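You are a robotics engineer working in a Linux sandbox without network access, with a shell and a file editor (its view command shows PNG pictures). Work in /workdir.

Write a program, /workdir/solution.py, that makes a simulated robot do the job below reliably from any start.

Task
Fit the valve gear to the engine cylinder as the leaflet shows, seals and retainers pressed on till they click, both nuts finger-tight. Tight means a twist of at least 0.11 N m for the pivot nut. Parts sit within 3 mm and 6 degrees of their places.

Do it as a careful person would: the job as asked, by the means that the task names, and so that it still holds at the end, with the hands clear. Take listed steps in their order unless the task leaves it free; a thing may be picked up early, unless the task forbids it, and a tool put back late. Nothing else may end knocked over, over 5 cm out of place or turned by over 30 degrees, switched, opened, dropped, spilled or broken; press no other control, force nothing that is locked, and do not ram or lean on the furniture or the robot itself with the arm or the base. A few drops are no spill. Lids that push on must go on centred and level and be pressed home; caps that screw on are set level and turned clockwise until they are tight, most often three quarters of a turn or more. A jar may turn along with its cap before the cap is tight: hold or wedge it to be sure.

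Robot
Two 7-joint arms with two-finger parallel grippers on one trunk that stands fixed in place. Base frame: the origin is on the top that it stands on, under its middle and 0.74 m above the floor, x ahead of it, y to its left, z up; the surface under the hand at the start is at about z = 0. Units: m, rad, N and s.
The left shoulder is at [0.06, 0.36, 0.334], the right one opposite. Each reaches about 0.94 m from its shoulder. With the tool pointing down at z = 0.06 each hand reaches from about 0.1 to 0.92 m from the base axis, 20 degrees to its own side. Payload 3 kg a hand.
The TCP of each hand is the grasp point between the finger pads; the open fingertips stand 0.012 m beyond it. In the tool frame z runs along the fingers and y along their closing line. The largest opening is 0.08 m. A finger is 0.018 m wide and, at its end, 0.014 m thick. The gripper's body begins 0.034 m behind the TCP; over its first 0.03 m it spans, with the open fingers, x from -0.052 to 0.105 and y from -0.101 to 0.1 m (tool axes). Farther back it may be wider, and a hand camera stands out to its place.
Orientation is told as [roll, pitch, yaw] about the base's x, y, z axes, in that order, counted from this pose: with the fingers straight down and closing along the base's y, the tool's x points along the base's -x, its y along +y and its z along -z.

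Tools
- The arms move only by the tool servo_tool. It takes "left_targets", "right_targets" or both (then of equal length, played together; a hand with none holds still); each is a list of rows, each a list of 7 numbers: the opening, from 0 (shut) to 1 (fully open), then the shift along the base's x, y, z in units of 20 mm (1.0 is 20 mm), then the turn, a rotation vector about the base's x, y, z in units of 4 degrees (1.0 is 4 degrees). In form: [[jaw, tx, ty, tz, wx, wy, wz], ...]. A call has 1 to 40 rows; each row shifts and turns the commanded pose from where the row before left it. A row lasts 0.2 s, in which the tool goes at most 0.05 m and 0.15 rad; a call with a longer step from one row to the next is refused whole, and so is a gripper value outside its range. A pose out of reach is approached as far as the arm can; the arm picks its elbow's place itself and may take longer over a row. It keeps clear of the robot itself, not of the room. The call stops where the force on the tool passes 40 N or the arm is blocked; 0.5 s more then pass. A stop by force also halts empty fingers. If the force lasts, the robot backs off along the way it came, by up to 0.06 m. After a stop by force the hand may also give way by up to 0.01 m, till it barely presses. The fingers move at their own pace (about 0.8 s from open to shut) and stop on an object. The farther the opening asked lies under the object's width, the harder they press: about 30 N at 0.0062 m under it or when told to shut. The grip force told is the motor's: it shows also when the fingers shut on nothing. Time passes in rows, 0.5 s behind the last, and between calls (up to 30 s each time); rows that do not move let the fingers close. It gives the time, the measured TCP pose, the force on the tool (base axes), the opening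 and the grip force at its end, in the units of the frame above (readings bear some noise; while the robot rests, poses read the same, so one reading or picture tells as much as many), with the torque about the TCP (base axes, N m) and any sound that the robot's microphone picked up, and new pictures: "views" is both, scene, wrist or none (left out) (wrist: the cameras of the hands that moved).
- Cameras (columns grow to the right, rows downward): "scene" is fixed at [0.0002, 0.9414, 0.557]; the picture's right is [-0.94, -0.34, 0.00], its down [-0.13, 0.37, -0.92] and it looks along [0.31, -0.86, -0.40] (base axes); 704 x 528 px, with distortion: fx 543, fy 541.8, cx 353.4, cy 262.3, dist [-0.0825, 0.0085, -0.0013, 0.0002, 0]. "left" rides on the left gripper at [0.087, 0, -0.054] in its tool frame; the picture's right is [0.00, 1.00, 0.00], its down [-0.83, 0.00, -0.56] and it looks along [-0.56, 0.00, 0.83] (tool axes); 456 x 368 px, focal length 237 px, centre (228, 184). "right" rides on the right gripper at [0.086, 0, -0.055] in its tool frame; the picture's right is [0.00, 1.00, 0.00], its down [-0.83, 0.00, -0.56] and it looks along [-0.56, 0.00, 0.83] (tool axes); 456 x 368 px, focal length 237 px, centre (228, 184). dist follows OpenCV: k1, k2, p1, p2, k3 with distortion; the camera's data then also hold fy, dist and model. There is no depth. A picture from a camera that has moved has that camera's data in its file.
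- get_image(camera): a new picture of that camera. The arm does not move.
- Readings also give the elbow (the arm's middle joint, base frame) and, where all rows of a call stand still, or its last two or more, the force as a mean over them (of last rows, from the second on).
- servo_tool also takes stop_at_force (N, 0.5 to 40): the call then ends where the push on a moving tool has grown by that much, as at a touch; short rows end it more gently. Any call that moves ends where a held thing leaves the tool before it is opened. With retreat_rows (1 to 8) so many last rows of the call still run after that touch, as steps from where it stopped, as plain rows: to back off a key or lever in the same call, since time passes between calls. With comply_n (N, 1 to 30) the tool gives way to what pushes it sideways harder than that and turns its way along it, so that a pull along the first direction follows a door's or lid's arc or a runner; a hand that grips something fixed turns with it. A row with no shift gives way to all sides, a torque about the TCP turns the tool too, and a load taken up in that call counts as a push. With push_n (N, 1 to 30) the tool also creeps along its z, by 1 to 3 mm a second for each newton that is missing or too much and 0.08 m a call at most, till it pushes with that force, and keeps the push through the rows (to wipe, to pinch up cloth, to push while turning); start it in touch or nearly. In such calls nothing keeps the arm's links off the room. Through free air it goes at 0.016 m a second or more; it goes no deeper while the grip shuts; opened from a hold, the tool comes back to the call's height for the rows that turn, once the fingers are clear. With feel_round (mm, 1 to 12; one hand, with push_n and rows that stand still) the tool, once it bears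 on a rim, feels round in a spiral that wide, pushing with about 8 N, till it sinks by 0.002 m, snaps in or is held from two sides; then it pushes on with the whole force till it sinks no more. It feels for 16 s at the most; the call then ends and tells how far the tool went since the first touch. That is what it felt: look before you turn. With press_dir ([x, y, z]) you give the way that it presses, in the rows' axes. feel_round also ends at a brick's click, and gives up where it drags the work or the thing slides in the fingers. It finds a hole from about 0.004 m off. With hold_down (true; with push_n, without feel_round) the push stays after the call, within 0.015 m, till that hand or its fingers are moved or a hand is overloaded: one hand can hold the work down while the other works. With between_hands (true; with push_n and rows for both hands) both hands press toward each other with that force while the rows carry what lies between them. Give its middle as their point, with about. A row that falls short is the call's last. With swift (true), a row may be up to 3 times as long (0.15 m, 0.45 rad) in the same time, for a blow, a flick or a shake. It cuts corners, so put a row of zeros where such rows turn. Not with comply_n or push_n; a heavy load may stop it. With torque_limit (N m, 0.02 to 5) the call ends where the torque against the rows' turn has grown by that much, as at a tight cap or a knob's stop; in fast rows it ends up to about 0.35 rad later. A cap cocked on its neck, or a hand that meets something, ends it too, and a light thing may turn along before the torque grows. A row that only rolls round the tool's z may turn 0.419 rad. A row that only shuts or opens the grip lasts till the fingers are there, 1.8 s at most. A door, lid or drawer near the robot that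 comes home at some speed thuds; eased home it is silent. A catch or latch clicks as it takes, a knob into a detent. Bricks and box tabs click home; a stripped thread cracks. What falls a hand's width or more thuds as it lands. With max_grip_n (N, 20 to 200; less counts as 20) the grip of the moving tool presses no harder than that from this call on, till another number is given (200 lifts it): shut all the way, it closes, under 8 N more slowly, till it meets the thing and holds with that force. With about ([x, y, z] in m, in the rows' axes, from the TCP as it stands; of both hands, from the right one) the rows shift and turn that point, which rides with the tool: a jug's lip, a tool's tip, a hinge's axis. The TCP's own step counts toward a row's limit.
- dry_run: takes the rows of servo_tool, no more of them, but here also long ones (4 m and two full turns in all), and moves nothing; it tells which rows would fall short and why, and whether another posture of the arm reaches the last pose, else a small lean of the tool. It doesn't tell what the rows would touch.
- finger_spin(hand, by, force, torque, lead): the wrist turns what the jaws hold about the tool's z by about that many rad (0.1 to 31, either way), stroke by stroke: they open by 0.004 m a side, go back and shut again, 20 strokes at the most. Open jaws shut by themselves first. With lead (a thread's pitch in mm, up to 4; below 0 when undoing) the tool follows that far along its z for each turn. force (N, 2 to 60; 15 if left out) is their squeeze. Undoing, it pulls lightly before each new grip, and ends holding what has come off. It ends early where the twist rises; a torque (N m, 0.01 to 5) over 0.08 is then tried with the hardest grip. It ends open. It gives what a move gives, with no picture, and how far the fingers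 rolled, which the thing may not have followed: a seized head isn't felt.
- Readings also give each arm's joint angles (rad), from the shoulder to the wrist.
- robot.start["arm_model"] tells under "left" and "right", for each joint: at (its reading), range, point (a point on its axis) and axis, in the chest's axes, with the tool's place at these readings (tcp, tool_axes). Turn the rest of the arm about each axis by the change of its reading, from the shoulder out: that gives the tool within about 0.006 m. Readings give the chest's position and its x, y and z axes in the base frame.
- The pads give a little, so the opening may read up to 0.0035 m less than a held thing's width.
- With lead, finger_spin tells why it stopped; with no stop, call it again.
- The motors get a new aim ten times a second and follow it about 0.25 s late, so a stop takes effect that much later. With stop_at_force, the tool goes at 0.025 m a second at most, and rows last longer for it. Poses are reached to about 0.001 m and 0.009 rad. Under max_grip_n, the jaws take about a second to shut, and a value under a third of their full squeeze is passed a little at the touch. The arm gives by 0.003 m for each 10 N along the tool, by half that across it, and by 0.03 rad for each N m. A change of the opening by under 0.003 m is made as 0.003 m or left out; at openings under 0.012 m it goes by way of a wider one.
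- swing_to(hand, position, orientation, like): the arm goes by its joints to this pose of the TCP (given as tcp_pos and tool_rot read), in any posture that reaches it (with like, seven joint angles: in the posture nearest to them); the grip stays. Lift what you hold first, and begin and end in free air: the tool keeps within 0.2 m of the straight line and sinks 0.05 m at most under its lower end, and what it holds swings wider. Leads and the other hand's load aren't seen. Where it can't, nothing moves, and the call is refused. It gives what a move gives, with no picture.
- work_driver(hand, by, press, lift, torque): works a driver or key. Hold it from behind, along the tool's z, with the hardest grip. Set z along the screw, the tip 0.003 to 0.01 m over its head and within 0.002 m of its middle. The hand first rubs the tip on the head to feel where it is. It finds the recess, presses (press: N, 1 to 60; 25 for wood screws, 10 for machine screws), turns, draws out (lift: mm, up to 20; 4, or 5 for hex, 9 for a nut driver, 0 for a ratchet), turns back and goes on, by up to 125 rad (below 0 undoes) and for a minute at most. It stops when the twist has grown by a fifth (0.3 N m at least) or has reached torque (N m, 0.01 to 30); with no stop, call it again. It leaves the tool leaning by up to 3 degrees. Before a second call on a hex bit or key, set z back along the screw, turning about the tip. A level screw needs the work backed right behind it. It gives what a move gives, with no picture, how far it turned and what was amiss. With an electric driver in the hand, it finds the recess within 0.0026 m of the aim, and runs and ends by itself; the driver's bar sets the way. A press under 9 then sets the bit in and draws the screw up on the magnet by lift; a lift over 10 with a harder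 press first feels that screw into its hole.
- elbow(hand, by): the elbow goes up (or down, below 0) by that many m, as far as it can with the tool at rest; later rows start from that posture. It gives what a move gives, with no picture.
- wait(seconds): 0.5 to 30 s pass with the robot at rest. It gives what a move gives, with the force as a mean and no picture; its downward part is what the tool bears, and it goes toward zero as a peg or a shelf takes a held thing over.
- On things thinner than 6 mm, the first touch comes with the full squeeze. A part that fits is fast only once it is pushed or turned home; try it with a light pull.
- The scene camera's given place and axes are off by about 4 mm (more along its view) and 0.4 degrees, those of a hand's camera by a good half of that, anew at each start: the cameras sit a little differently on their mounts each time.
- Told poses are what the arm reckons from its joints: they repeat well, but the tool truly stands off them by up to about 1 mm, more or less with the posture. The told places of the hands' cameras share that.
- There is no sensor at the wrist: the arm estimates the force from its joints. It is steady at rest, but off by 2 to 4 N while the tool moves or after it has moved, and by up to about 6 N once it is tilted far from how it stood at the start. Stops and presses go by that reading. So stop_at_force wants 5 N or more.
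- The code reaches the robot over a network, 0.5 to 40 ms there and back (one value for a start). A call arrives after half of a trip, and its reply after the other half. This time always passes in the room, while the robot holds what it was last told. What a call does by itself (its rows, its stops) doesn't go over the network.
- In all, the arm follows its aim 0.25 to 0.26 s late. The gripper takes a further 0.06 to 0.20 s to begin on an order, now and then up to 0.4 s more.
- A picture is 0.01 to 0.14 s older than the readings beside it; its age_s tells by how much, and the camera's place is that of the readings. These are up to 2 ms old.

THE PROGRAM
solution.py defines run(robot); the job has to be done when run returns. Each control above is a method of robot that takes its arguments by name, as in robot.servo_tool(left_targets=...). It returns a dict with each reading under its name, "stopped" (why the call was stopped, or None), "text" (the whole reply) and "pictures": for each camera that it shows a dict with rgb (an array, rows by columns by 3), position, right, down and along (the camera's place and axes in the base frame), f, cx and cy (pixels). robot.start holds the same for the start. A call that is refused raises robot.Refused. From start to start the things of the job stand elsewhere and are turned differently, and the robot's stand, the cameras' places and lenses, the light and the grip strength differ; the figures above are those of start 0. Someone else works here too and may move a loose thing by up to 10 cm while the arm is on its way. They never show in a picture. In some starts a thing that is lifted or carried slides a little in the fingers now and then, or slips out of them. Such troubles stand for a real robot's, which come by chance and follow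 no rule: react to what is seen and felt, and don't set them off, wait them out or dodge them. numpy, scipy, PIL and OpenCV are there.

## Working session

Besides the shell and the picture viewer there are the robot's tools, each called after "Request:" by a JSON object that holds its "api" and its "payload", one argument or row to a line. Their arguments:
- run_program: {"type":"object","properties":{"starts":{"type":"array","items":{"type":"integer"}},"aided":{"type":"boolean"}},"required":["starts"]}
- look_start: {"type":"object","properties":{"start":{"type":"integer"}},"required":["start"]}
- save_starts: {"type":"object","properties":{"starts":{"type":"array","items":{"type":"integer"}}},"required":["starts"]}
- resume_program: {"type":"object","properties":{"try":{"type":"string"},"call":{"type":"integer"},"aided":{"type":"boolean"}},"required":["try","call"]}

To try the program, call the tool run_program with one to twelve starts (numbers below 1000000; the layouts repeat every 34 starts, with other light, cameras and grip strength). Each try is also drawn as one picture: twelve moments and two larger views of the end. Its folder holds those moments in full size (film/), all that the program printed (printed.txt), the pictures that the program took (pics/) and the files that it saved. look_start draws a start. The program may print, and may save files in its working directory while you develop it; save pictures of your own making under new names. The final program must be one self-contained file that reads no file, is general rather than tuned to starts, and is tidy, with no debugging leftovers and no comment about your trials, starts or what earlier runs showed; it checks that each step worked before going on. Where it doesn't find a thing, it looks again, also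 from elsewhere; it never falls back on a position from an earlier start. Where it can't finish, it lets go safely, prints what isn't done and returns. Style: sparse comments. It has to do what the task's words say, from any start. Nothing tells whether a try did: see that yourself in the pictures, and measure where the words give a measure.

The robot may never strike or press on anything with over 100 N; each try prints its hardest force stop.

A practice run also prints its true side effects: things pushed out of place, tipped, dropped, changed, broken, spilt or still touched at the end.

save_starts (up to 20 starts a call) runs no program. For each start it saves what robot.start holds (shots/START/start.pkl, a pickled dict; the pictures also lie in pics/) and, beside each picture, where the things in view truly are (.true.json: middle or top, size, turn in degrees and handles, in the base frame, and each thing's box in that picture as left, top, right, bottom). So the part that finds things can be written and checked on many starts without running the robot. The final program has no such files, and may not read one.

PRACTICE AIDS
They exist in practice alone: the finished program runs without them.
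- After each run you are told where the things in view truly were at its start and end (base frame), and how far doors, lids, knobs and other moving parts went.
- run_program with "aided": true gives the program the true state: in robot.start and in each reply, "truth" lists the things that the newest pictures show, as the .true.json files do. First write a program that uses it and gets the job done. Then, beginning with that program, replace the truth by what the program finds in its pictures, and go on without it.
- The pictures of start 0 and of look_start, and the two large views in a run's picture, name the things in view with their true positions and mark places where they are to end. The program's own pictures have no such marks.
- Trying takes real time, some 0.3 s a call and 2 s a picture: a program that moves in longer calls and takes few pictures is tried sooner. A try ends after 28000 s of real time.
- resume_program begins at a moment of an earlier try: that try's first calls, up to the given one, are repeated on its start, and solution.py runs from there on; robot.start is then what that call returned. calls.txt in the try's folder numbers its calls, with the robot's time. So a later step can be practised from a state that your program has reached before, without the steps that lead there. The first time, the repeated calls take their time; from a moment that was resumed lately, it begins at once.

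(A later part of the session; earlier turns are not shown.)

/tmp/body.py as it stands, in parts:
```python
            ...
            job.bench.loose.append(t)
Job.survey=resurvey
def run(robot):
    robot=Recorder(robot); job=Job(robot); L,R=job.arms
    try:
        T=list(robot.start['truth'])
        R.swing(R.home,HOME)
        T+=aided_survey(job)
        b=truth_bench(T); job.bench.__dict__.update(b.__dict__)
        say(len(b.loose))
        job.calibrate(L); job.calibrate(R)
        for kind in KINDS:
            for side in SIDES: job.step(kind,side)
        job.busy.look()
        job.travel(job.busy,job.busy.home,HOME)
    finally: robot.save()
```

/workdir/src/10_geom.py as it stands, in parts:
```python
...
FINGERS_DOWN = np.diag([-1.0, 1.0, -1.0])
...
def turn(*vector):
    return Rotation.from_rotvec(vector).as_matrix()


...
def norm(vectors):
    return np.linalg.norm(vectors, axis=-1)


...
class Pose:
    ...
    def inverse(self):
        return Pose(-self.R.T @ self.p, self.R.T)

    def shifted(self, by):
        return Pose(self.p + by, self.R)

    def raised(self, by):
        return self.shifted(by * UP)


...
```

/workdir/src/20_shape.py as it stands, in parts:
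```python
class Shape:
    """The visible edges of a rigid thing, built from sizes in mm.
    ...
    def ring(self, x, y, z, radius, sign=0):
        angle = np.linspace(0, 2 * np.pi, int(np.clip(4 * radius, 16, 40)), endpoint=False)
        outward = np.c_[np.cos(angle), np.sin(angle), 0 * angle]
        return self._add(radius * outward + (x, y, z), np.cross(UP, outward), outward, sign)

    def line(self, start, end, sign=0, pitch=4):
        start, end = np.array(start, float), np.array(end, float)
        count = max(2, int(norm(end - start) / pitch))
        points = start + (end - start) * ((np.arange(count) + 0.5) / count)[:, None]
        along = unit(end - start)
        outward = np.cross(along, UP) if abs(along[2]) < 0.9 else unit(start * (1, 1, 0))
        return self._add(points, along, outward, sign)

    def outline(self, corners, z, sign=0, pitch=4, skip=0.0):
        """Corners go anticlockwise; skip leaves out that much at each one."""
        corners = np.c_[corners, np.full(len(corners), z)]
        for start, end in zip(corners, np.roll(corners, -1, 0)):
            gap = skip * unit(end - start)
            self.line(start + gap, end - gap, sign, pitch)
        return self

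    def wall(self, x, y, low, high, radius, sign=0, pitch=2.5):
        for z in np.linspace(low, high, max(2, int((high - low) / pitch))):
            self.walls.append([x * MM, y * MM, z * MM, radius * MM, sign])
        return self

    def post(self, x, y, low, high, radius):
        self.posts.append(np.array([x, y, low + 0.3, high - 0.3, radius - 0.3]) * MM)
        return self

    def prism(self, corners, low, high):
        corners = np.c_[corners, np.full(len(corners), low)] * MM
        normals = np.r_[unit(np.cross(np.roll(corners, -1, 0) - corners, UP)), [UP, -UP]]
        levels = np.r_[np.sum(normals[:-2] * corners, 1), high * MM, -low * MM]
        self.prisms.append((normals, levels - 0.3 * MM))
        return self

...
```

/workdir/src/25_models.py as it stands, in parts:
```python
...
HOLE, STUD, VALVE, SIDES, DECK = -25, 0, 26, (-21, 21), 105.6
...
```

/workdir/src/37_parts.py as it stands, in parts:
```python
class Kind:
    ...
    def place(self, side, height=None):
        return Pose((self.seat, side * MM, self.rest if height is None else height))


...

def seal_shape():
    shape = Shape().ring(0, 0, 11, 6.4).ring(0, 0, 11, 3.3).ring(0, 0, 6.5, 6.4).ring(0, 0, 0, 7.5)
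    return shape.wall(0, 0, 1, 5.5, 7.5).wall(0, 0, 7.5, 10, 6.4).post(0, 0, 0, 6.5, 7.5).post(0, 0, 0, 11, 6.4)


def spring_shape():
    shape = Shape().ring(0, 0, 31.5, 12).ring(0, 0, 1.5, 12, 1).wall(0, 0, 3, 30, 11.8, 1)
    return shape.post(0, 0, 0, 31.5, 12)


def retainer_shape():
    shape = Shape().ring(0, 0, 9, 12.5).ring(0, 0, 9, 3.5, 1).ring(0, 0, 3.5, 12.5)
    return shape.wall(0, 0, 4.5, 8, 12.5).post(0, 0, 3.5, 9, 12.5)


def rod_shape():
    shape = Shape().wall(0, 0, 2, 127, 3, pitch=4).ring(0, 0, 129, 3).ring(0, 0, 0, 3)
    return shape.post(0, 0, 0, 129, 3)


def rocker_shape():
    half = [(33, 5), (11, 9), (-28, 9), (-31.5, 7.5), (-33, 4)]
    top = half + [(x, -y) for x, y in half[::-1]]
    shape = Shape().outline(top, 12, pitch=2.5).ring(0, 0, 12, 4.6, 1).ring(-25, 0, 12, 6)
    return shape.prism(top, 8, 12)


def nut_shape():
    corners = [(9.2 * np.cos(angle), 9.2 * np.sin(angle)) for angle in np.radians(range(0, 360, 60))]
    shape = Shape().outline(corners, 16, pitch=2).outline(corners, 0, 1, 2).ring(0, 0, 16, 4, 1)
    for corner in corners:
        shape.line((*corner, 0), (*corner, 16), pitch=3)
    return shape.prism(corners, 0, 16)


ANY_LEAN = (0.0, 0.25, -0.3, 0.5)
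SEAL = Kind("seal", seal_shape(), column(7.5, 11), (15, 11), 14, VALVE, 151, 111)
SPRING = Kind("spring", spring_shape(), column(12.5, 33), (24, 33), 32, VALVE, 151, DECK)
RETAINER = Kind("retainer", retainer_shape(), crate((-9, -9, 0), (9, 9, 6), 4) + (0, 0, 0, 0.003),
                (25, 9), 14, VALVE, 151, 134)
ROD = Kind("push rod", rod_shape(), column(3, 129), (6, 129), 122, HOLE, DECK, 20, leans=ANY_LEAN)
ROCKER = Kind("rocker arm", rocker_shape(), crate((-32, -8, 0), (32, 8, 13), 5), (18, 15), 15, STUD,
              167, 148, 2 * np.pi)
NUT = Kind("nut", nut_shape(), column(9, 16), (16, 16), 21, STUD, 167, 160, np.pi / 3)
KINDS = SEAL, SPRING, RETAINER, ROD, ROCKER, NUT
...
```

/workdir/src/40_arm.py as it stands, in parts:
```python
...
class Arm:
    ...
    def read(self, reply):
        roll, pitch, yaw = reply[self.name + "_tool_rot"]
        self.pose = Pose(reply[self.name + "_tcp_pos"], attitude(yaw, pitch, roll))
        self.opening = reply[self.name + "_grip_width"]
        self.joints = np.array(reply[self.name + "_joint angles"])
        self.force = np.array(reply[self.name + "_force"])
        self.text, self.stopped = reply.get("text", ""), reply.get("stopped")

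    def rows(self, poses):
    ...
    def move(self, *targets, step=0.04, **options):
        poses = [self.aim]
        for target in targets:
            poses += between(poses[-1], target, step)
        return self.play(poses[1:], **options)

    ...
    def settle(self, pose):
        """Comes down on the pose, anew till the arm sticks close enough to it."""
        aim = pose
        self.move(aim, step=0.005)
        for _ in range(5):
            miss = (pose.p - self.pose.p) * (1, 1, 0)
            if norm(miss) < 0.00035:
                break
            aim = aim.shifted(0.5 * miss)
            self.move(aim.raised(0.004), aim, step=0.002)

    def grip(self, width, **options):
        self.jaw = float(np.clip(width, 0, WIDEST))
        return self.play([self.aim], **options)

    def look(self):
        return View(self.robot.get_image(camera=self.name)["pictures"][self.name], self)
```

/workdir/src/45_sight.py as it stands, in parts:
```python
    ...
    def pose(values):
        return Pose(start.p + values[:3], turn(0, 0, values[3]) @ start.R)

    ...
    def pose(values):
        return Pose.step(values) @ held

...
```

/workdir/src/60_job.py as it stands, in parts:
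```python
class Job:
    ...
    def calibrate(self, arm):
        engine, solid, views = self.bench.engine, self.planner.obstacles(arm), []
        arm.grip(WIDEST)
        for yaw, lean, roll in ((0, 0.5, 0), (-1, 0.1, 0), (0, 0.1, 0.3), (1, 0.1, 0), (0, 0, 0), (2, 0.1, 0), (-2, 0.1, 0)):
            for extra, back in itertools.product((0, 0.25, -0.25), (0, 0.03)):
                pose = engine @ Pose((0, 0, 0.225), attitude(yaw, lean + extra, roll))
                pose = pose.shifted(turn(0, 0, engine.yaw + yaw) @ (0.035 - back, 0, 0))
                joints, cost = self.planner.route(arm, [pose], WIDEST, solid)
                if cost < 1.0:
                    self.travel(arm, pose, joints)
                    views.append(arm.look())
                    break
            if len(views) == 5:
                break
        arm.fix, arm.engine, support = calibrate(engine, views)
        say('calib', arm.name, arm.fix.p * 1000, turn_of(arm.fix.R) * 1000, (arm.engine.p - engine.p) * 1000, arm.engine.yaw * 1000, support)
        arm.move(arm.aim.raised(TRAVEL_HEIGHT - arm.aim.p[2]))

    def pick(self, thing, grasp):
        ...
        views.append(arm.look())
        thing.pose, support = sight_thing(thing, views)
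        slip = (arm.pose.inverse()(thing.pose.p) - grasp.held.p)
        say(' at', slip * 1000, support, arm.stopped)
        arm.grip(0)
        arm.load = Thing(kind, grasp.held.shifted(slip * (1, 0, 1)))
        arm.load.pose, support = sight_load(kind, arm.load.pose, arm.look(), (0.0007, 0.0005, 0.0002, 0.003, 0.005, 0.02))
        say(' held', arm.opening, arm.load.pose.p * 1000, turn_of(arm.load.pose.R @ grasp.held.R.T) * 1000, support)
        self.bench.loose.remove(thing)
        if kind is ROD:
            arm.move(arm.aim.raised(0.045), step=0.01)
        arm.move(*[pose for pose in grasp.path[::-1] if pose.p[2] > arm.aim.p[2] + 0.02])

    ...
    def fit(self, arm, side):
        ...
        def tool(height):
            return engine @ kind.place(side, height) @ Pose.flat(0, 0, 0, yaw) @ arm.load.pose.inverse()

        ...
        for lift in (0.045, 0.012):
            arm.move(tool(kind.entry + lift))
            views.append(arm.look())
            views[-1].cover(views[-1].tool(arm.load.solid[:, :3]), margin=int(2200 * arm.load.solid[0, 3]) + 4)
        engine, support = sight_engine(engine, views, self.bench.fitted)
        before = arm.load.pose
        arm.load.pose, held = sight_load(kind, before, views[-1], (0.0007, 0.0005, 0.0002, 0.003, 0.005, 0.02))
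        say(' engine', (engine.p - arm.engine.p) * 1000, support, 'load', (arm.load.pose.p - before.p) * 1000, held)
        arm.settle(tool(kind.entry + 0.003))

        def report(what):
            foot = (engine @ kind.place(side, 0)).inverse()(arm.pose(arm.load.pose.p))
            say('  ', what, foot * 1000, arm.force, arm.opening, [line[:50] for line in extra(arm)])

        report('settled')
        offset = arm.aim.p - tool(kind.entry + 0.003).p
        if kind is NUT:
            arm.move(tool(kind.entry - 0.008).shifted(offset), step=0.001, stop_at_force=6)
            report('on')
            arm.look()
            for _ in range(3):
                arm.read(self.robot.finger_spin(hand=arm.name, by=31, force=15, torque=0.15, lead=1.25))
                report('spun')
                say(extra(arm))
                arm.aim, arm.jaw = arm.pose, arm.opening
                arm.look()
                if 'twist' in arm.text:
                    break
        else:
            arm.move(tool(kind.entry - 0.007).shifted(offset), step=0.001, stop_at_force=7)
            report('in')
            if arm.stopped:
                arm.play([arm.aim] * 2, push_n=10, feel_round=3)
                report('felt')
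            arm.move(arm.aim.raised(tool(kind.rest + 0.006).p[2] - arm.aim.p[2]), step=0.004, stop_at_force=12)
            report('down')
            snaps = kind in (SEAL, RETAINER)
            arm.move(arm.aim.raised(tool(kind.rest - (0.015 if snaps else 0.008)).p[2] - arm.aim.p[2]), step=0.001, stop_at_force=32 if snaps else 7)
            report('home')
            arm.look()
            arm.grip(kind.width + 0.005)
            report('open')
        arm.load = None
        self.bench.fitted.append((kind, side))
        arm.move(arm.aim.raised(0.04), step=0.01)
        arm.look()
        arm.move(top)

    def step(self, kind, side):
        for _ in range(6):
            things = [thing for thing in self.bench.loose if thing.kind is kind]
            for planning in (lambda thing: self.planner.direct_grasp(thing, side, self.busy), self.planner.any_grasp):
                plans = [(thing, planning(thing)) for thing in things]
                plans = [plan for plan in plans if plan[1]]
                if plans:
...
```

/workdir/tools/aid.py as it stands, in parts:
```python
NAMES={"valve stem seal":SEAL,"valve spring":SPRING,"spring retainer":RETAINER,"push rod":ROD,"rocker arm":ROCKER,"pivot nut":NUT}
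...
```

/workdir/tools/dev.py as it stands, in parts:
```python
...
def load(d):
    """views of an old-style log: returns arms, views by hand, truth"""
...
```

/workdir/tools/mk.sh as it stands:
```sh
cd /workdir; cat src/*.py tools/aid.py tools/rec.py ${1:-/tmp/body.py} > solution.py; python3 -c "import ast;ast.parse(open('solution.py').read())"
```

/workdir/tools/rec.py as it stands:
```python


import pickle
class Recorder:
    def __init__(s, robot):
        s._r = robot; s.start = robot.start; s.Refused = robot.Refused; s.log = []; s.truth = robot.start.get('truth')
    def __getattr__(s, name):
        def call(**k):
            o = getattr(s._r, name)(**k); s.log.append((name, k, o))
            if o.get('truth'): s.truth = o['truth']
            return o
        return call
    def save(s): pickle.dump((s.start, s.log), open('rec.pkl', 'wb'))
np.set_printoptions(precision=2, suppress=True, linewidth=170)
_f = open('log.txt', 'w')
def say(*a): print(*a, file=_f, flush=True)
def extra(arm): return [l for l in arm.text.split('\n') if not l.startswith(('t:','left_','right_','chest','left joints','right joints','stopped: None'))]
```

View /workdir/v/a.png

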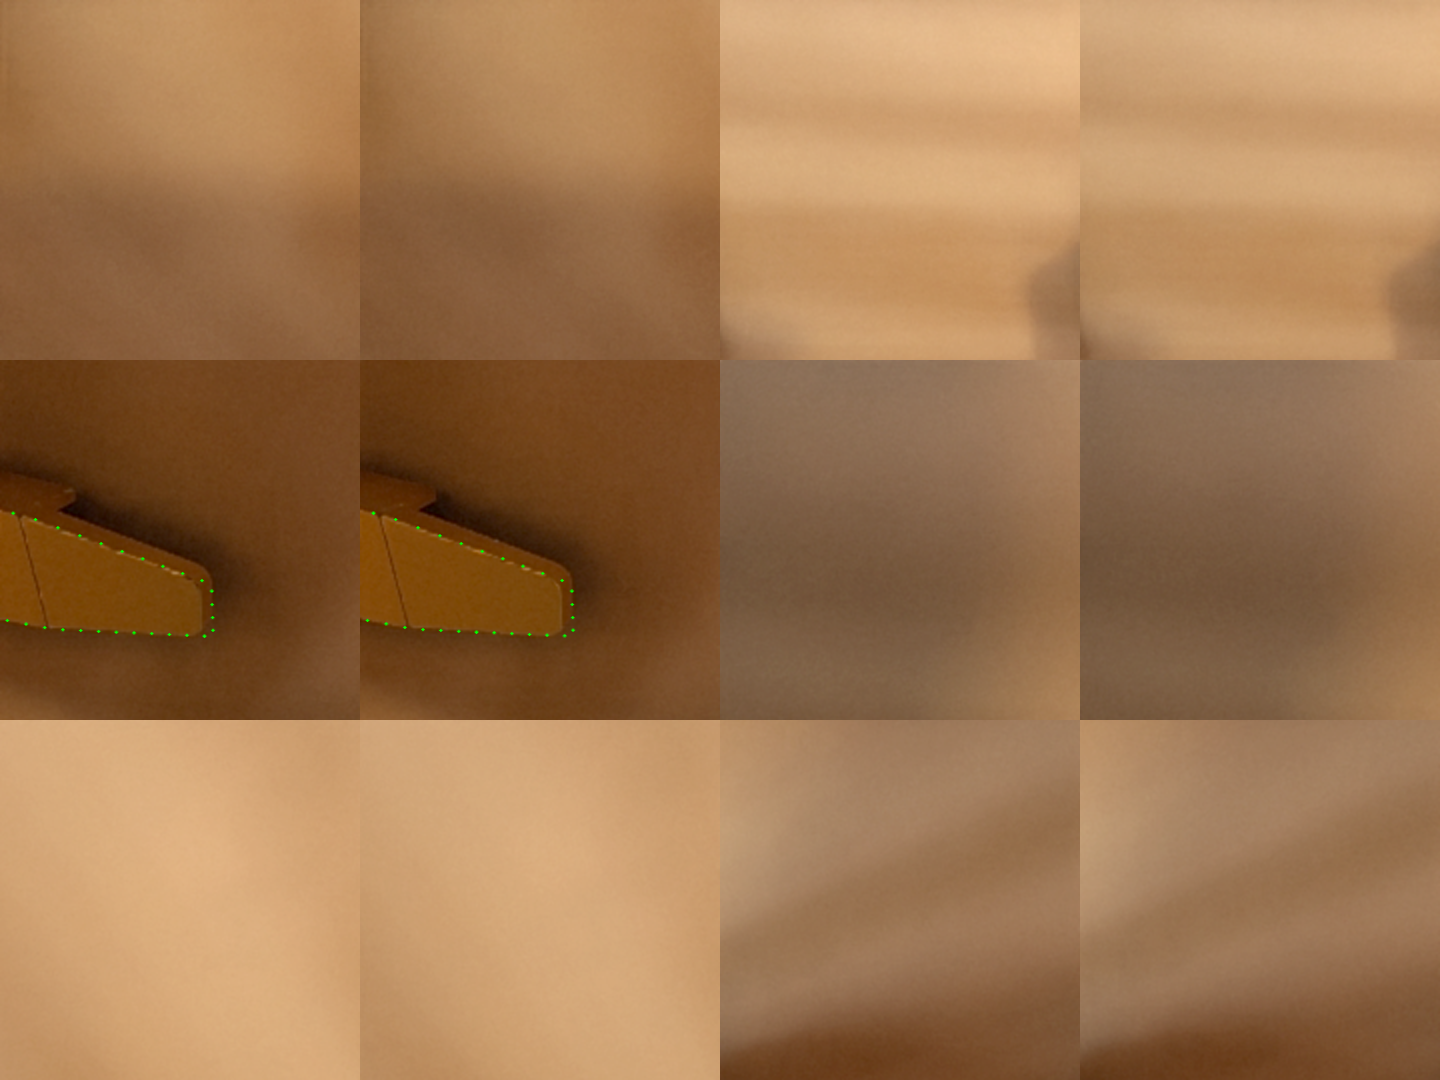

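```bash
cd /workdir && python3 - <<'E'
p='src/37_parts.py'; s=open(p).read()
a=s.index("def seal_shape"); b=s.index("ANY_LEAN")
s=s[:a]+'''def seal_shape():
    shape = Shape().ring(0, 0, 11, 6.2).ring(0, 0, 11, 3.5).ring(0, 0, 6, 6.2).ring(0, 0, 0, 7.25)
    return shape.wall(0, 0, 1, 5, 7.3).wall(0, 0, 7.5, 10, 6.2).post(0, 0, 0, 6, 7.3).post(0, 0, 0, 11, 6.2)


def spring_shape():
    shape = Shape().ring(0, 0, 31.7, 11.7).ring(0, 0, 1.9, 11.7, 1).wall(0, 0, 3, 30, 11.6, 1)
    return shape.post(0, 0, 0, 31.7, 11.7)


def retainer_shape():
    shape = Shape().ring(0, 0, 8.9, 12.5).ring(0, 0, 8.9, 3.5, 1).ring(0, 0, 4.8, 12.5)
    return shape.wall(0, 0, 5.5, 8, 12.5).post(0, 0, 4.8, 8.9, 12.5)


def rod_shape():
    shape = Shape().wall(0, 0, 2, 127, 3, pitch=4).ring(0, 0, 129, 3).ring(0, 0, 0, 3)
    return shape.post(0, 0, 0, 129, 3)


def rocker_shape():
    half = [(32.7, 3), (31, 5), (10, 9.05), (-29, 9.05), (-32.2, 7.8), (-33.3, 5)]
    top = half + [(x, -y) for x, y in half[::-1]]
    shape = Shape().outline(top, 11.8, pitch=2.5).ring(0, 0, 12, 4.15, 1).ring(-25, 0, 12, 6.05)
    return shape.prism(top, 8, 11.8)


def nut_shape():
    corners = [(9.1 * np.cos(angle), 9.1 * np.sin(angle)) for angle in np.radians(range(0, 360, 60))]
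    shape = Shape().outline(corners, 16, pitch=2).ring(0, 0, 16, 4.15, 1).ring(0, 0, 1.1, 7.7, 1)
    for corner in corners:
        shape.line((*corner, 5), (*corner, 15), pitch=3)
    return shape.prism(corners, 4, 16).post(0, 0, 1.1, 5, 7.7)


'''+s[b:]
s=s.replace("(15, 11), 14, VALVE, 151, 111)","(15, 11), 14, VALVE, 151, 111)").replace("(24, 33), 32, VALVE, 151, DECK)","(24, 33), 32, VALVE, 151, 105)")
s=s.replace("VALVE, 151, 134)","VALVE, 151, 134.5)").replace("167, 148, 2 * np.pi)","167, 142.5, 2 * np.pi)").replace("167, 160, np.pi / 3)","167, 154, np.pi / 3)")
open(p,'w').write(s)

p='src/60_job.py'; s=open(p).read()
s=s.replace("torque=0.15","torque=0.2").replace("                say(extra(arm))\n","").replace("for _ in range(3):\n                arm.read","for _ in range(5):\n                arm.read")
s=s.replace("""            report('home')
            arm.look()
            arm.grip(kind.width + 0.005)
            report('open')
""","""            report('home')
            heard = 'heard' in arm.text
            arm.grip(kind.width + 0.005)
            if snaps and not heard:
                over = (engine @ kind.place(side, kind.rest + kind.height + 0.012) @ Pose((0, 0, 0), turn(0, 0, yaw) @ FINGERS_DOWN))
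                over = over.shifted((arm.pose.p - tool(0).p) * (0.5, 0.5, 0))
                for _ in range(2):
                    arm.move(over.raised(0.007), step=0.005)
                    arm.grip(0.009)
                    arm.move(over.raised(-0.016), step=0.001, stop_at_force=38)
                    say('   pressed', (arm.pose.p - over.p) * 1000, arm.opening, [line[:50] for line in extra(arm)])
                    if 'heard' in arm.text:
                        break
                arm.move(over.raised(0.007), step=0.005)
                arm.grip(0.016)
""")
s=s.replace("stop_at_force=32 if snaps else 7","stop_at_force=30 if snaps else 7")
s=s.replace("""        arm.settle(tool(kind.entry + 0.003))
""","""        say('  truth', self.held_truth(arm))
        arm.settle(tool(kind.entry + 0.003))
""")
s=s.replace("""        self.bench.loose.remove(thing)
""","""        say('  truth', self.held_truth(arm))
        self.bench.loose.remove(thing)
""")
s=s.replace("""        arm.look()
        arm.move(top)
""","""        arm.look()
        say('  end', [(t['name'][-6:], np.array(t['centre']) * 1000 - self.bench.engine.p * 1000, t['tilt'], t['yaw']) for t in self.robot.truth if NAMES.get(t['name']) is kind and norm(t['centre'] - arm.pose.p) < .15])
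        arm.move(top)
""")
open(p,'w').write(s)
p='src/40_arm.py'; s=open(p).read()
s=s.replace("""        self.text, self.stopped = reply.get("text", ""), reply.get("stopped")
""","""        self.text, self.stopped = reply.get("text", ""), reply.get("stopped")
""")
open(p,'w').write(s)
p='tools/rec.py'; s=open(p).read()
s=s.replace("""            if o.get('truth')""","""            odd=[l[:130] for l in o['text'].split('\\n') if not l.startswith(('t:','left_','right_','chest','left joints','right joints','stopped: None','taken','every row','fingers rolled','strokes','heard: snap')) and not any(w in l for w in('as much as was asked','since the first touch','it sank and bears','twist at the wrist'))]
            if odd: say('   !!',len(s.log)-1,name,odd)
            if o.get('truth')""")
open(p,'w').write(s)
p='/tmp/body.py'; s=open(p).read()
s=s.replace("Job.survey=resurvey","""Job.survey=resurvey
def held_truth(job,arm):
    T=[t for t in job.robot.truth if NAMES.get(t['name']) is arm.load.kind]
    if not T: return None
    t=min(T,key=lambda t:norm(t['centre']-arm.pose(arm.load.middle))); return (arm.pose.inverse()(t['centre'])-arm.load.middle)*1000,t['tilt'],arm.opening
Job.held_truth=held_truth""")
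s=s.replace("    finally: robot.save()","""    except Exception:
        import traceback; say(traceback.format_exc())
    finally: robot.save()""")
open(p,'w').write(s)
E
sh tools/mk.sh
```

```text
(no output)
```

Request:
{"api": "run_program", "payload": {
  "starts": [1,3,6,7,12,17],
  "aided": true
}}

```text
start 1: the program ran to its end; ended at 768 s after 415 calls; force stops 0; side effects: none; picture: runs/018_start1/film.png
truly, at the start (base frame, m): valve spring middle [0.425, 0.217, 0.017], turned 41.0 degrees; push rod middle [0.42, -0.096, 0.071], turned -90.0 degrees; rocker arm middle [0.483, -0.049, 0.007], turned 169.0 degrees; valve spring middle [0.13, 0.231, 0.017], turned -54.0 degrees; push rod middle [0.42, -0.144, 0.071], turned -90.0 degrees; rocker arm middle [0.167, 0.056, 0.007], turned 130.0 degrees; valve stem seal middle [0.258, 0.273, 0.006], turned 25.0 degrees; spring retainer middle [0.237, 0.328, 0.005], turned -42.0 degrees; pivot nut middle [0.389, -0.253, 0.008], turned 20.0 degrees; valve stem seal middle [0.264, 0.18, 0.006], turned 167.0 degrees; spring retainer middle [0.204, 0.146, 0.005], turned -121.0 degrees; pivot nut middle [0.324, -0.135, 0.008], turned 161.0 degrees; leaflet middle [0.596, 0.239, 0.133], turned -97.0 degrees
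truly, at the end (base frame, m): valve spring middle [0.365, 0.059, 0.122], turned 30.0 degrees; push rod middle [0.315, 0.059, 0.085], turned -90.0 degrees; rocker arm middle [0.339, 0.059, 0.15], turned -94.0 degrees; valve spring middle [0.366, 0.101, 0.122], turned -166.0 degrees; push rod middle [0.315, 0.101, 0.085], turned -90.0 degrees; rocker arm middle [0.339, 0.101, 0.15], turned -90.0 degrees; pivot nut middle [0.34, 0.059, 0.162], turned 6.0 degrees; spring retainer middle [0.366, 0.101, 0.139], turned -120.0 degrees; pivot nut middle [0.34, 0.101, 0.162], turned 124.0 degrees; gear cover middle [0.395, -0.85, 0.023], turned -90.0 degrees; cluster gear middle [0.265, -0.81, 0.016], turned -90.0 degrees; leaflet middle [0.624, -0.65, 0.133], turned -90.0 degrees; gear case middle [0.295, -0.65, 0.036], turned -90.0 degrees

start 3: the program ran to its end; ended at 857 s after 466 calls; force stops 0; side effects: none; picture: runs/018_start3/film.png
truly, at the start (base frame, m): valve spring middle [0.396, 0.286, 0.017], turned 69.0 degrees; push rod middle [0.42, -0.096, 0.071], turned -90.0 degrees; valve spring middle [0.27, 0.288, 0.017], turned -43.0 degrees; push rod middle [0.42, -0.144, 0.071], turned -90.0 degrees; rocker arm middle [0.227, 0.187, 0.007], turned 119.0 degrees; valve stem seal middle [0.244, 0.374, 0.006], turned -169.0 degrees; spring retainer middle [0.217, 0.103, 0.005], turned 22.0 degrees; pivot nut middle [0.34, -0.294, 0.008], turned -71.0 degrees; spring retainer middle [0.445, 0.173, 0.005], turned -39.0 degrees; leaflet middle [0.625, 0.19, 0.133], turned -92.0 degrees
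truly, at the end (base frame, m): valve spring middle [0.366, 0.058, 0.122], turned -165.0 degrees; push rod middle [0.42, -0.096, 0.071], turned -90.0 degrees; rocker arm middle [0.339, 0.101, 0.15], turned -92.0 degrees; valve spring middle [0.365, 0.101, 0.122], turned -45.0 degrees; push rod middle [0.42, -0.144, 0.071], turned -90.0 degrees; rocker arm middle [0.339, 0.059, 0.15], turned -91.0 degrees; valve stem seal middle [0.366, 0.101, 0.117], turned -15.0 degrees; spring retainer middle [0.366, 0.059, 0.139], turned 16.0 degrees; pivot nut middle [0.34, 0.059, 0.162], turned 8.0 degrees; spring retainer middle [0.32, 0.244, 0.005], turned 132.0 degrees; pivot nut middle [0.34, 0.101, 0.162], turned 53.0 degrees; gear cover middle [0.395, -0.85, 0.023], turned -90.0 degrees; cluster gear middle [0.265, -0.81, 0.016], turned -90.0 degrees; leaflet middle [0.624, -0.65, 0.133], turned -90.0 degrees; gear case middle [0.295, -0.65, 0.036], turned -90.0 degrees

start 6: the program ran to its end; ended at 310 s after 246 calls; force stops 0; side effects: none; picture: runs/018_start6/film.png
truly, at the start (base frame, m): valve spring middle [0.405, -0.034, 0.017], turned 51.0 degrees; push rod middle [0.42, -0.096, 0.071], turned -90.0 degrees; rocker arm middle [0.449, 0.117, 0.007], turned 38.0 degrees; valve spring middle [0.345, -0.023, 0.017], turned -68.0 degrees; push rod middle [0.42, -0.144, 0.071], turned -90.0 degrees; rocker arm middle [0.273, -0.123, 0.007], turned -116.0 degrees; valve stem seal middle [0.424, 0.265, 0.006], turned -138.0 degrees; spring retainer middle [0.196, 0.086, 0.005], turned 42.0 degrees; pivot nut middle [0.069, -0.105, 0.008], turned 54.0 degrees; valve stem seal middle [0.41, 0.188, 0.006], turned 49.0 degrees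; spring retainer middle [0.386, 0.227, 0.005], turned -89.0 degrees; pivot nut middle [0.119, 0.024, 0.008], turned 161.0 degrees; leaflet middle [0.61, 0.128, 0.133], turned -85.0 degrees; input shaft middle [0.425, -0.375, 0.052], turned -90.0 degrees; dowel pin middle [0.372, -0.375, 0.023], turned -90.0 degrees
truly, at the end (base frame, m): valve spring middle [0.366, 0.058, 0.122], turned -92.0 degrees; push rod middle [0.42, -0.096, 0.071], turned -90.0 degrees; rocker arm middle [0.449, 0.117, 0.007], turned 38.0 degrees; valve spring middle [0.365, 0.101, 0.122], turned -90.0 degrees; rocker arm middle [0.273, -0.123, 0.007], turned -116.0 degrees; valve stem seal middle [0.366, 0.059, 0.117], turned -135.0 degrees; spring retainer middle [0.366, 0.059, 0.139], turned 45.0 degrees; pivot nut middle [0.069, -0.105, 0.008], turned 54.0 degrees; valve stem seal middle [0.366, 0.101, 0.117], turned -52.0 degrees; spring retainer middle [0.388, 0.22, 0.005], turned -23.0 degrees; pivot nut middle [0.119, 0.024, 0.008], turned 161.0 degrees; leaflet middle [0.61, 0.128, 0.133], turned -85.0 degrees

start 7: the program ran to its end; ended at 723 s after 460 calls; force stops 1, the hardest at 40 N; side effects: none; picture: runs/018_start7/film.png
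truly, at the start (base frame, m): valve spring middle [0.312, 0.037, 0.017], turned 178.0 degrees; push rod middle [0.42, -0.046, 0.071], turned -90.0 degrees; rocker arm middle [0.26, -0.107, 0.007], turned 56.0 degrees; valve spring middle [0.188, 0.132, 0.017], turned -78.0 degrees; push rod middle [0.42, -0.094, 0.071], turned -90.0 degrees; rocker arm middle [0.461, 0.015, 0.007], turned 118.0 degrees; valve stem seal middle [0.448, 0.387, 0.006], turned 144.0 degrees; spring retainer middle [0.423, 0.336, 0.005], turned -152.0 degrees; pivot nut middle [0.314, -0.199, 0.008], turned 35.0 degrees; valve stem seal middle [0.21, 0.187, 0.006], turned 110.0 degrees; spring retainer middle [0.44, 0.237, 0.005], turned 33.0 degrees; pivot nut middle [0.453, 0.15, 0.008], turned -77.0 degrees; leaflet middle [0.621, 0.256, 0.133], turned -87.0 degrees
truly, at the end (base frame, m): valve spring middle [0.366, 0.152, 0.122], turned -36.0 degrees; push rod middle [0.315, 0.109, 0.085], turned -90.0 degrees; rocker arm middle [0.34, 0.109, 0.15], turned -90.0 degrees; valve spring middle [0.366, 0.109, 0.122], turned -75.0 degrees; push rod middle [0.315, 0.151, 0.085], turned -90.0 degrees; rocker arm middle [0.339, 0.151, 0.151], turned -90.0 degrees; pivot nut middle [0.34, 0.109, 0.162], turned 135.0 degrees; valve stem seal middle [0.366, 0.151, 0.117], turned 91.0 degrees; spring retainer middle [0.366, 0.151, 0.139], turned 31.0 degrees; pivot nut middle [0.4, 0.33, 0.008], turned 89.0 degrees; gear cover middle [0.395, -0.8, 0.023], turned -90.0 degrees; cluster gear middle [0.265, -0.76, 0.016], turned -90.0 degrees; leaflet middle [0.624, -0.6, 0.133], turned -90.0 degrees; gear case middle [0.295, -0.6, 0.036], turned -90.0 degrees

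start 12: the program ran to its end; ended at 198 s after 171 calls; force stops 0; side effects: none; picture: runs/018_start12/film.png
truly, at the start (base frame, m): valve spring middle [0.411, 0.258, 0.017], turned 106.0 degrees; push rod middle [0.42, -0.046, 0.071], turned -90.0 degrees; rocker arm middle [0.572, -0.07, 0.007], turned 20.0 degrees; valve spring middle [0.334, 0.28, 0.017], turned -56.0 degrees; push rod middle [0.42, -0.094, 0.071], turned -90.0 degrees; rocker arm middle [0.189, 0.191, 0.007], turned -93.0 degrees; valve stem seal middle [0.288, 0.274, 0.006], turned -54.0 degrees; valve stem seal middle [0.161, -0.004, 0.006], turned 77.0 degrees; spring retainer middle [0.516, 0.031, 0.005], turned 157.0 degrees; pivot nut middle [0.481, -0.16, 0.008], turned -54.0 degrees; leaflet middle [0.597, 0.317, 0.133], turned -100.0 degrees
truly, at the end (base frame, m): valve spring middle [0.366, 0.108, 0.122], turned 90.0 degrees; push rod middle [0.42, -0.046, 0.071], turned -90.0 degrees; rocker arm middle [0.572, -0.07, 0.007], turned 20.0 degrees; valve spring middle [0.366, 0.151, 0.122], turned -16.0 degrees; push rod middle [0.42, -0.094, 0.071], turned -90.0 degrees; rocker arm middle [0.189, 0.191, 0.007], turned -93.0 degrees; valve stem seal middle [0.366, 0.109, 0.117], turned -31.0 degrees; spring retainer middle [0.337, 0.021, 0.005], turned 65.0 degrees; pivot nut middle [0.345, -0.098, 0.008], turned -94.0 degrees; valve stem seal middle [0.366, 0.151, 0.117], turned 30.0 degrees; spring retainer middle [0.541, 0.028, 0.005], turned -3.0 degrees; pivot nut middle [0.481, -0.16, 0.008], turned -54.0 degrees; leaflet middle [0.597, 0.317, 0.133], turned -100.0 degrees; input shaft middle [0.425, -0.325, 0.052], turned -90.0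 degrees; dowel pin middle [0.372, -0.325, 0.023], turned -90.0 degrees; drive pulley middle [0.265, -0.3, 0.008], turned -90.0 degrees

start 17: the program ran to its end; ended at 8 s after 11 calls; force stops 1, the hardest at 40 N; side effects: none; picture: runs/018_start17/film.png
truly, at the start (base frame, m): valve spring middle [0.361, 0.205, 0.017], turned 106.0 degrees; push rod middle [0.37, -0.096, 0.071], turned -90.0 degrees; rocker arm middle [0.331, -0.264, 0.007], turned -165.0 degrees; valve spring middle [0.25, 0.346, 0.017], turned -143.0 degrees; push rod middle [0.37, -0.144, 0.071], turned -90.0 degrees; rocker arm middle [0.209, -0.123, 0.007], turned -76.0 degrees; valve stem seal middle [0.314, 0.232, 0.006], turned 118.0 degrees; spring retainer middle [0.253, 0.191, 0.005], turned 75.0 degrees; pivot nut middle [0.298, -0.173, 0.008], turned -94.0 degrees; spring retainer middle [0.384, 0.103, 0.005], turned 16.0 degrees; pivot nut middle [0.192, 0.007, 0.008], turned 72.0 degrees; leaflet middle [0.576, 0.23, 0.133], turned -88.0 degrees
truly, at the end (base frame, m): valve spring middle [0.361, 0.205, 0.017], turned 106.0 degrees; push rod middle [0.37, -0.096, 0.071], turned -90.0 degrees; rocker arm middle [0.331, -0.264, 0.007], turned -165.0 degrees; valve spring middle [0.25, 0.346, 0.017], turned -143.0 degrees; push rod middle [0.37, -0.144, 0.071], turned -90.0 degrees; rocker arm middle [0.209, -0.123, 0.007], turned -76.0 degrees; valve stem seal middle [0.314, 0.232, 0.006], turned 118.0 degrees; spring retainer middle [0.253, 0.191, 0.005], turned 75.0 degrees; pivot nut middle [0.298, -0.173, 0.008], turned -94.0 degrees; valve stem seal middle [0.352, -0.024, 0.006], turned -172.0 degrees; spring retainer middle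 [0.384, 0.103, 0.005], turned 16.0 degrees; pivot nut middle [0.192, 0.007, 0.008], turned 72.0 degrees
```

```bash
cd /workdir; for d in runs/018_*; do echo == $d; grep -h '!!\|TROUBLE\|Error\|Trouble\|pressed\|^new' $d/log.txt | cut -c1-230; done
```

```text
== runs/018_start1
== runs/018_start12
   !! 170 servo_tool ['stopped in row 4 (right hand): the held thing left the tool; the commanded pose is now the measured one']
    raise Trouble("no free way for the arm")
<run_path>.Trouble: no free way for the arm
== runs/018_start17
   !! 0 swing_to ['stops so far: 1, the hardest at 40 N', 'stopped (right hand): the force on the tool passed its limit at 40 N (the readings are from after the stop); the commanded pose is']
   !! 1 swing_to ['stops so far: 1, the hardest at 40 N']
   !! 3 swing_to ['stops so far: 1, the hardest at 40 N']
   !! 4 swing_to ['stops so far: 1, the hardest at 40 N']
   !! 5 swing_to ['stops so far: 1, the hardest at 40 N']
   !! 6 swing_to ['the left wrist leant on something, up to 22 N', 'stops so far: 2, the hardest at 40 N', 'stopped (left hand): the arm was blocked (hand on something outside); the commanded pose is now the measured one']
    raise Trouble("the arm was stopped on its way")
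<run_path>.Trouble: the arm was stopped on its way
== runs/018_start3
   pressed [-0.5   0.92  0.6 ] 0.009 ['heard: snap', 'stopped in row 22 (right hand): the force on the t']
   pressed [-0.46  0.62 -5.47] 0.0238 []
   pressed [-0.46  0.62 -5.47] 0.0238 []
   !! 237 servo_tool ['heard: pop']
   !! 304 servo_tool ['heard: thud']
== runs/018_start6
   pressed [0.14 0.81 1.06] 0.009 ['heard: snap', 'stopped in row 23 (right hand): the force on the t']
   pressed [0.28 0.36 0.72] 0.0087 ['heard: snap', 'stopped in row 22 (right hand): the force on the t']
   !! 245 swing_to ['heard: thud', 'stopped (right hand): the held thing left the tool; the commanded pose is now the measured one']
    raise Trouble("the arm was stopped on its way")
<run_path>.Trouble: the arm was stopped on its way
== runs/018_start7
   pressed [0.02 0.01 0.74] 0.0099 ['heard: snap', 'stopped in row 23 (right hand): the force on the t']
new nut [453. 150.   0.] [array([399.14, 329.61,  -0.64])]
TROUBLE the part is not there
   !! 455 swing_to ['the right wrist leant on something, up to 34 N', 'hardest press of base, trunk or arm so far: 32 N', 'stops so far: 1, the hardest at 40 N', 'stopped (right hand): the force on the tool passed its limit at 40 
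TROUBLE the arm was stopped on its way
   !! 456 swing_to ['the right wrist leant on something, up to 39 N', 'hardest press of base, trunk or arm so far: 38 N', 'stops so far: 2, the hardest at 40 N', 'stopped (right hand): the arm was blocked (hand on something outsid
TROUBLE the arm was stopped on its way
   !! 457 swing_to ['the right wrist leant on something, up to 40 N', 'hardest press of base, trunk or arm so far: 39 N', 'stops so far: 3, the hardest at 40 N', 'stopped (right hand): the arm was blocked (hand on something outsid
TROUBLE the arm was stopped on its way
   !! 459 swing_to ['the right wrist leant on something, up to 17 N', 'hardest press of base, trunk or arm so far: 39 N', 'stops so far: 3, the hardest at 40 N']
```

```bash
cd /workdir; echo == 3; sed -n '/^retainer 21/,/^push rod 21/p' runs/018_start3/log.txt | cut -c1-170; echo == 6; tail -22 runs/018_start6/log.txt | head -9| cut -c1-170; echo == 12;  grep -B7 -A1 '!! 170' runs/018_start12/log.txt | cut -c1-170; echo; for s in 1 3 6 7 12; do echo == $s; grep -h 'truth' runs/018_start$s/log.txt | sed 's/  truth (array(//; s/),//; s/)//' | tr -s ' ' | paste - - | head -14; done
```

```text
== 3
retainer 21 right True [445. 173.   0.] lean 0.00
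 see [ 0.27 -1.29 -0.14] 0.0 [0.66]
 see [ 0.3  -1.34 -0.22] 0.0 [0.65 0.79]
 at [ 0.46 -0.22 -0.26] [0.67 0.79 0.73] None
 held 0.0239 [ 0.2  -0.65 13.68] [ 0.12 -0.61 -0.48] 0.5910032143088823
  truth (array([ 0.42,  0.67, -0.48]), 1, 0.0239)
 engine [0.04 0.06 0.34] [0.61 0.59] load [ 0.04 -0.26  0.01] 0.6011870942306993
  truth (array([ 0.22,  0.51, -0.49]), 1, 0.0239)
   settled [  0.24   0.1  154.24] [-0.1  1.3  0.8] 0.0239 []
   in [  0.24   0.3  148.04] [-0.8  0.6  0.5] 0.0239 ['stopped in row 11 (right hand): the force on the t']
   felt [  0.3   -0.25 134.23] [-0.4  0.7  1.6] 0.0239 ['the right tool went since the first touch: [-0.000', 'heard: snap', 'stopped in row 2 (right hand): it sank and b
   down [  0.29  -0.25 134.23] [-0.4  1.   0.8] 0.0239 ['stopped in row 2 (right hand): the force on the to']
   home [  1.15  -0.28 130.33] [-3.9 -7.6 24.4] 0.0238 []
   pressed [-0.46  0.62 -5.47] 0.0238 []
   pressed [-0.46  0.62 -5.47] 0.0238 []
   !! 237 servo_tool ['heard: pop']
  end [('tainer', array([ 26., -21., 139.]), 0, 16.0), ('tainer', array([ 27.,  18., 183.]), 2, -34.0)]
push rod -21 right True [420. -96.   6.] lean 0.00
 see [-0.76 -1.12 -0.02] 0.0 [0.35]
 see [-0.73 -1.05 -0.23] 0.0 [0.36 0.42]
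 at [ 0.18 -0.19  0.39] [0.35 0.42 0.29] None
 held 0.0237 [  0.38  -0.5  122.41] [-0.02 -0.08 -0.14] 0.429419008801702
  truth (array([-0.97,  1.36, -0.81]), 0, 0.0237)
 engine [-0.43 -0.2   0.37] [0.58 0.55] load [0.21 0.11 0.  ] 0.21027030279803371
  truth (array([-105.23, -154.51,  111.7 ]), 0, 0.0237)
   settled [ -0.08   0.05 108.98] [ 0.5  0.2 -0.2] 0.0237 []
   in [-0.08 -0.35 99.28] [0.7 0.1 0.4] 0.0237 []
   down [-0.28 -0.35 26.98] [0.2 0.4 0.6] 0.0237 []
   home [-0.18 -0.45 13.58] [-0.1  0.   0.8] 0.0237 []
  end []
push rod 21 right True [ 420. -144.    6.] lean 0.00
== 6
  end [('tainer', array([ 26., -21., 139.]), 0, 45.0)]
retainer 21 right True [386. 227.   0.] lean 0.00
 see [0.21 0.22 0.17] 0.0 [0.61]
 see [0.22 0.16 0.12] 0.0 [0.59 0.74]
 at [ 0.58  0.09 -0.53] [0.59 0.74 0.63] None
 held 0.024 [ 0.4   0.18 13.44] [ 0.04 -0.84  0.16] 0.6127744505389116
  truth (array([ 0.43, -1.17,  0.46]), 1, 0.024)
   !! 245 swing_to ['heard: thud', 'stopped (right hand): the held thing left the tool; the commanded pose is now the measured one']
Traceback (most recent call last):
== 12
  end [('spring', array([ 26., -22., 122.]), 0, 90.0), ('spring', array([ 26.,  21., 122.]), 0, -16.0)]
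retainer -21 right True [516.  31.   0.] lean 0.00
 see [-1.14 -0.43 -0.2 ] 0.0 [0.59]
 see [-1.14 -0.46  0.  ] 0.0 [0.59 0.65]
 at [ 0.03 -0.    0.26] [0.6  0.66 0.52] None
 held 0.0236 [-0.81 -0.35 14.17] [ 0.02  0.05 -0.02] 0.44901816117379073
  truth (array([-0.42, -0.23, -0.67]), 0, 0.0236)
   !! 170 servo_tool ['stopped in row 4 (right hand): the held thing left the tool; the commanded pose is now the measured one']
Traceback (most recent call last):

== 1
[ 0.96, 0.12, -0.73] 1, 0.0134	[ 1.63, 0.48, -0.42] 1, 0.0134
[ 0.66, 0.06, -0.19] 3, 0.0134	[ 0.96, -0.33, -0.86] 2, 0.0134
[ 0.59, -0.63, -0.42] 0, 0.0232	[ 1.66, -0.4 , -0.49] 0, 0.0232
[ 0.8 , -0.48, -1.91] 0, 0.0227	[ 0.99, 0.27, -1.2 ] 0, 0.0228
[ 1.02, -0.63, -0.8 ] 0, 0.0228	[ 1.88, 0.64, -1.11] 1, 0.0239
[ 1.17, -0.58, -0.68] 1, 0.0239	[ 1.58, -0.24, -0.8 ] 0, 0.0239
[ 1.83, -0.36, -0.79] 0, 0.0239	[ 0.51, -0.24, -0.99] 0, 0.0052
[-0.14, -0.62, -0.4 ] 0, 0.0052	[ 0.31, -0.48, -0.52] 0, 0.0052
[ 0.17, -0.62, -0.46] 0, 0.0052	[-0.57, -0.08, -0.26] 0, 0.0174
[ 0.11, 0.34, -0.4 ] 2, 0.0174	[ 1.47, 0.17, -0.26] 0, 0.0174
[ 2.06, -0.08, -0.89] 0, 0.0174	[ 0.69, -0.18, 0.26] 0, 0.0153
[ 0.24, -0.57, 0.27] 0, 0.0153	[ 0.57, -0.47, -0.13] 0, 0.0154
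[-0.07, -0.33, 2.27] 0, 0.0151	
== 3
[-0.14, 1.22, -0.48] 1, 0.0136	[ 0.95, 1.29, -0.58] 1, 0.0136
[ 1.81, 0.21, -2.15] 3, 0.0136	[ 4.36, -0.24, -0.89] 0, 0.0134
[ 4.92, -0.58, -1.31] 0, 0.0134	[-0.68, -0.26, -0.73] 0, 0.0227
[-0.04, -0.86, 0.36] 0, 0.0227	[ 1.97, -0.35, -1.53] 1, 0.0227
[ 1.46, 0.74, -0.9 ] 0, 0.0227	[-0.97, 0.77, 0.21] 0, 0.0235
[-1.51, 0.71, 1. ] 0, 0.0235	[ 0.42, 0.67, -0.48] 1, 0.0239
[ 0.22, 0.51, -0.49] 1, 0.0239	[-0.97, 1.36, -0.81] 0, 0.0237
[-105.23, -154.51, 111.7 ] 0, 0.0237	[-0.78, 1.32, -1.03] 0, 0.0237
[-105.94, -196.42, 110.66] 0, 0.0237	[ 0.67, -0.42, -0.43] 0, 0.0651
[ 1.66, 1.42, -0.5 ] 0, 0.0174	[ 1.3 , 0.52, -1.18] 0, 0.0174
[ 0.39, -0.06, 0.76] 0, 0.0174	[ 1.01, 0.39, -1.01] 0, 0.0174
[ 1.22, 1.14, -1.28] 0, 0.0174	[-1.03, -0.89, 1.25] 0, 0.0154
[-1.23, -1.54, 0.93] 0, 0.0154	[ 0.21, -0.04, 0.94] 0, 0.0154
[-1.14, -1.09, 1.42] 0, 0.0154	
== 6
[ 1.84, -1.18, -1.26] 3, 0.0135	[ 1.41, -1.08, -1.29] 0, 0.0132
[ 1.4 , -0.09, -0.35] 0, 0.0135	[ 1.48, -0.74, -1.14] 0, 0.0135
[ 2.21, -1.22, -1.45] 1, 0.0135	[-0.26, 0.54, -1.43] 0, 0.0231
[-0.05, -0.73, -0.58] 0, 0.0231	[ 1.39, 0.18, -2.22] 1, 0.0228
[ 0.63, 0.55, -0.79] 0, 0.0231	[ 1.26, 0.89, -0.37] 0, 0.0231
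[ 0.48, -1.3 , -0.47] 0, 0.0234	[ 0.42, -1.19, 0.23] 0, 0.0234
[ 0.43, -1.17, 0.46] 1, 0.024	
== 7
[ 1.78, 0.1 , -1.79] 5, 0.0136	[ 1.28, 0.38, -1.07] 5, 0.0136
[ 0.07, 0.49, -0.76] 1, 0.0136	[-0.14, 0.14, -1.06] 2, 0.0136
[-1.73, 0.3 , -1.35] 0, 0.0227	[-1.28, 0.3 , -0.52] 0, 0.0227
[-0.66, 0. , 0.49] 0, 0.0229	[-0.3 , 0.38, -2.25] 0, 0.0231
[-0.37, -0.18, -1.57] 0, 0.0231	[-0.91, -0.15, -0.24] 0, 0.024
[-0.76, 0.62, 0.43] 0, 0.024	[-0.74, 0.55, -0.47] 0, 0.024
[-0.42, 0.56, -0.24] 0, 0.024	[-0.82, 0.41, -1.2 ] 0, 0.0053
[-0.94, 0.51, -0.41] 0, 0.0053	[-1.42, 0.13, -0.84] 0, 0.0053
[-1.89, 0.31, -0.76] 0, 0.0053	[-0.16, 0.59, 0.14] 0, 0.0174
[-0.41, 0.3 , -0.23] 0, 0.0174	[-1.63, 0.28, -0.23] 0, 0.0174
[-0.22, -0.1 , 0.17] 0, 0.0174	[-0.25, -0.07, 0.04] 0, 0.0174
[-0.48, 0.14, -1.43] 0, 0.0154	[-1.01, -0.54, -1.23] 0, 0.0154
[-0.84, 1.13, -0.13] 0, 0.0	[ 0.93, 0.11, -1.25] 0, 0.0154
== 12
[ 0.1 , 0.22, -0.87] 0, 0.0137	[ 0.46, 0.12, -1.05] 0, 0.0137
[-0.67, -0.44, -1.78] 8, 0.0141	[-0. , -0.98, -1.55] 8, 0.0137
[ 0.33, 0.11, -1.32] 0, 0.0232	[-0.29, 1.2 , -1.09] 0, 0.0232
[ 0.49, 0.46, -0.62] 0, 0.0228	[-0.28, 1.09, -0.84] 0, 0.0228
[-0.42, -0.23, -0.67] 0, 0.0236	
```

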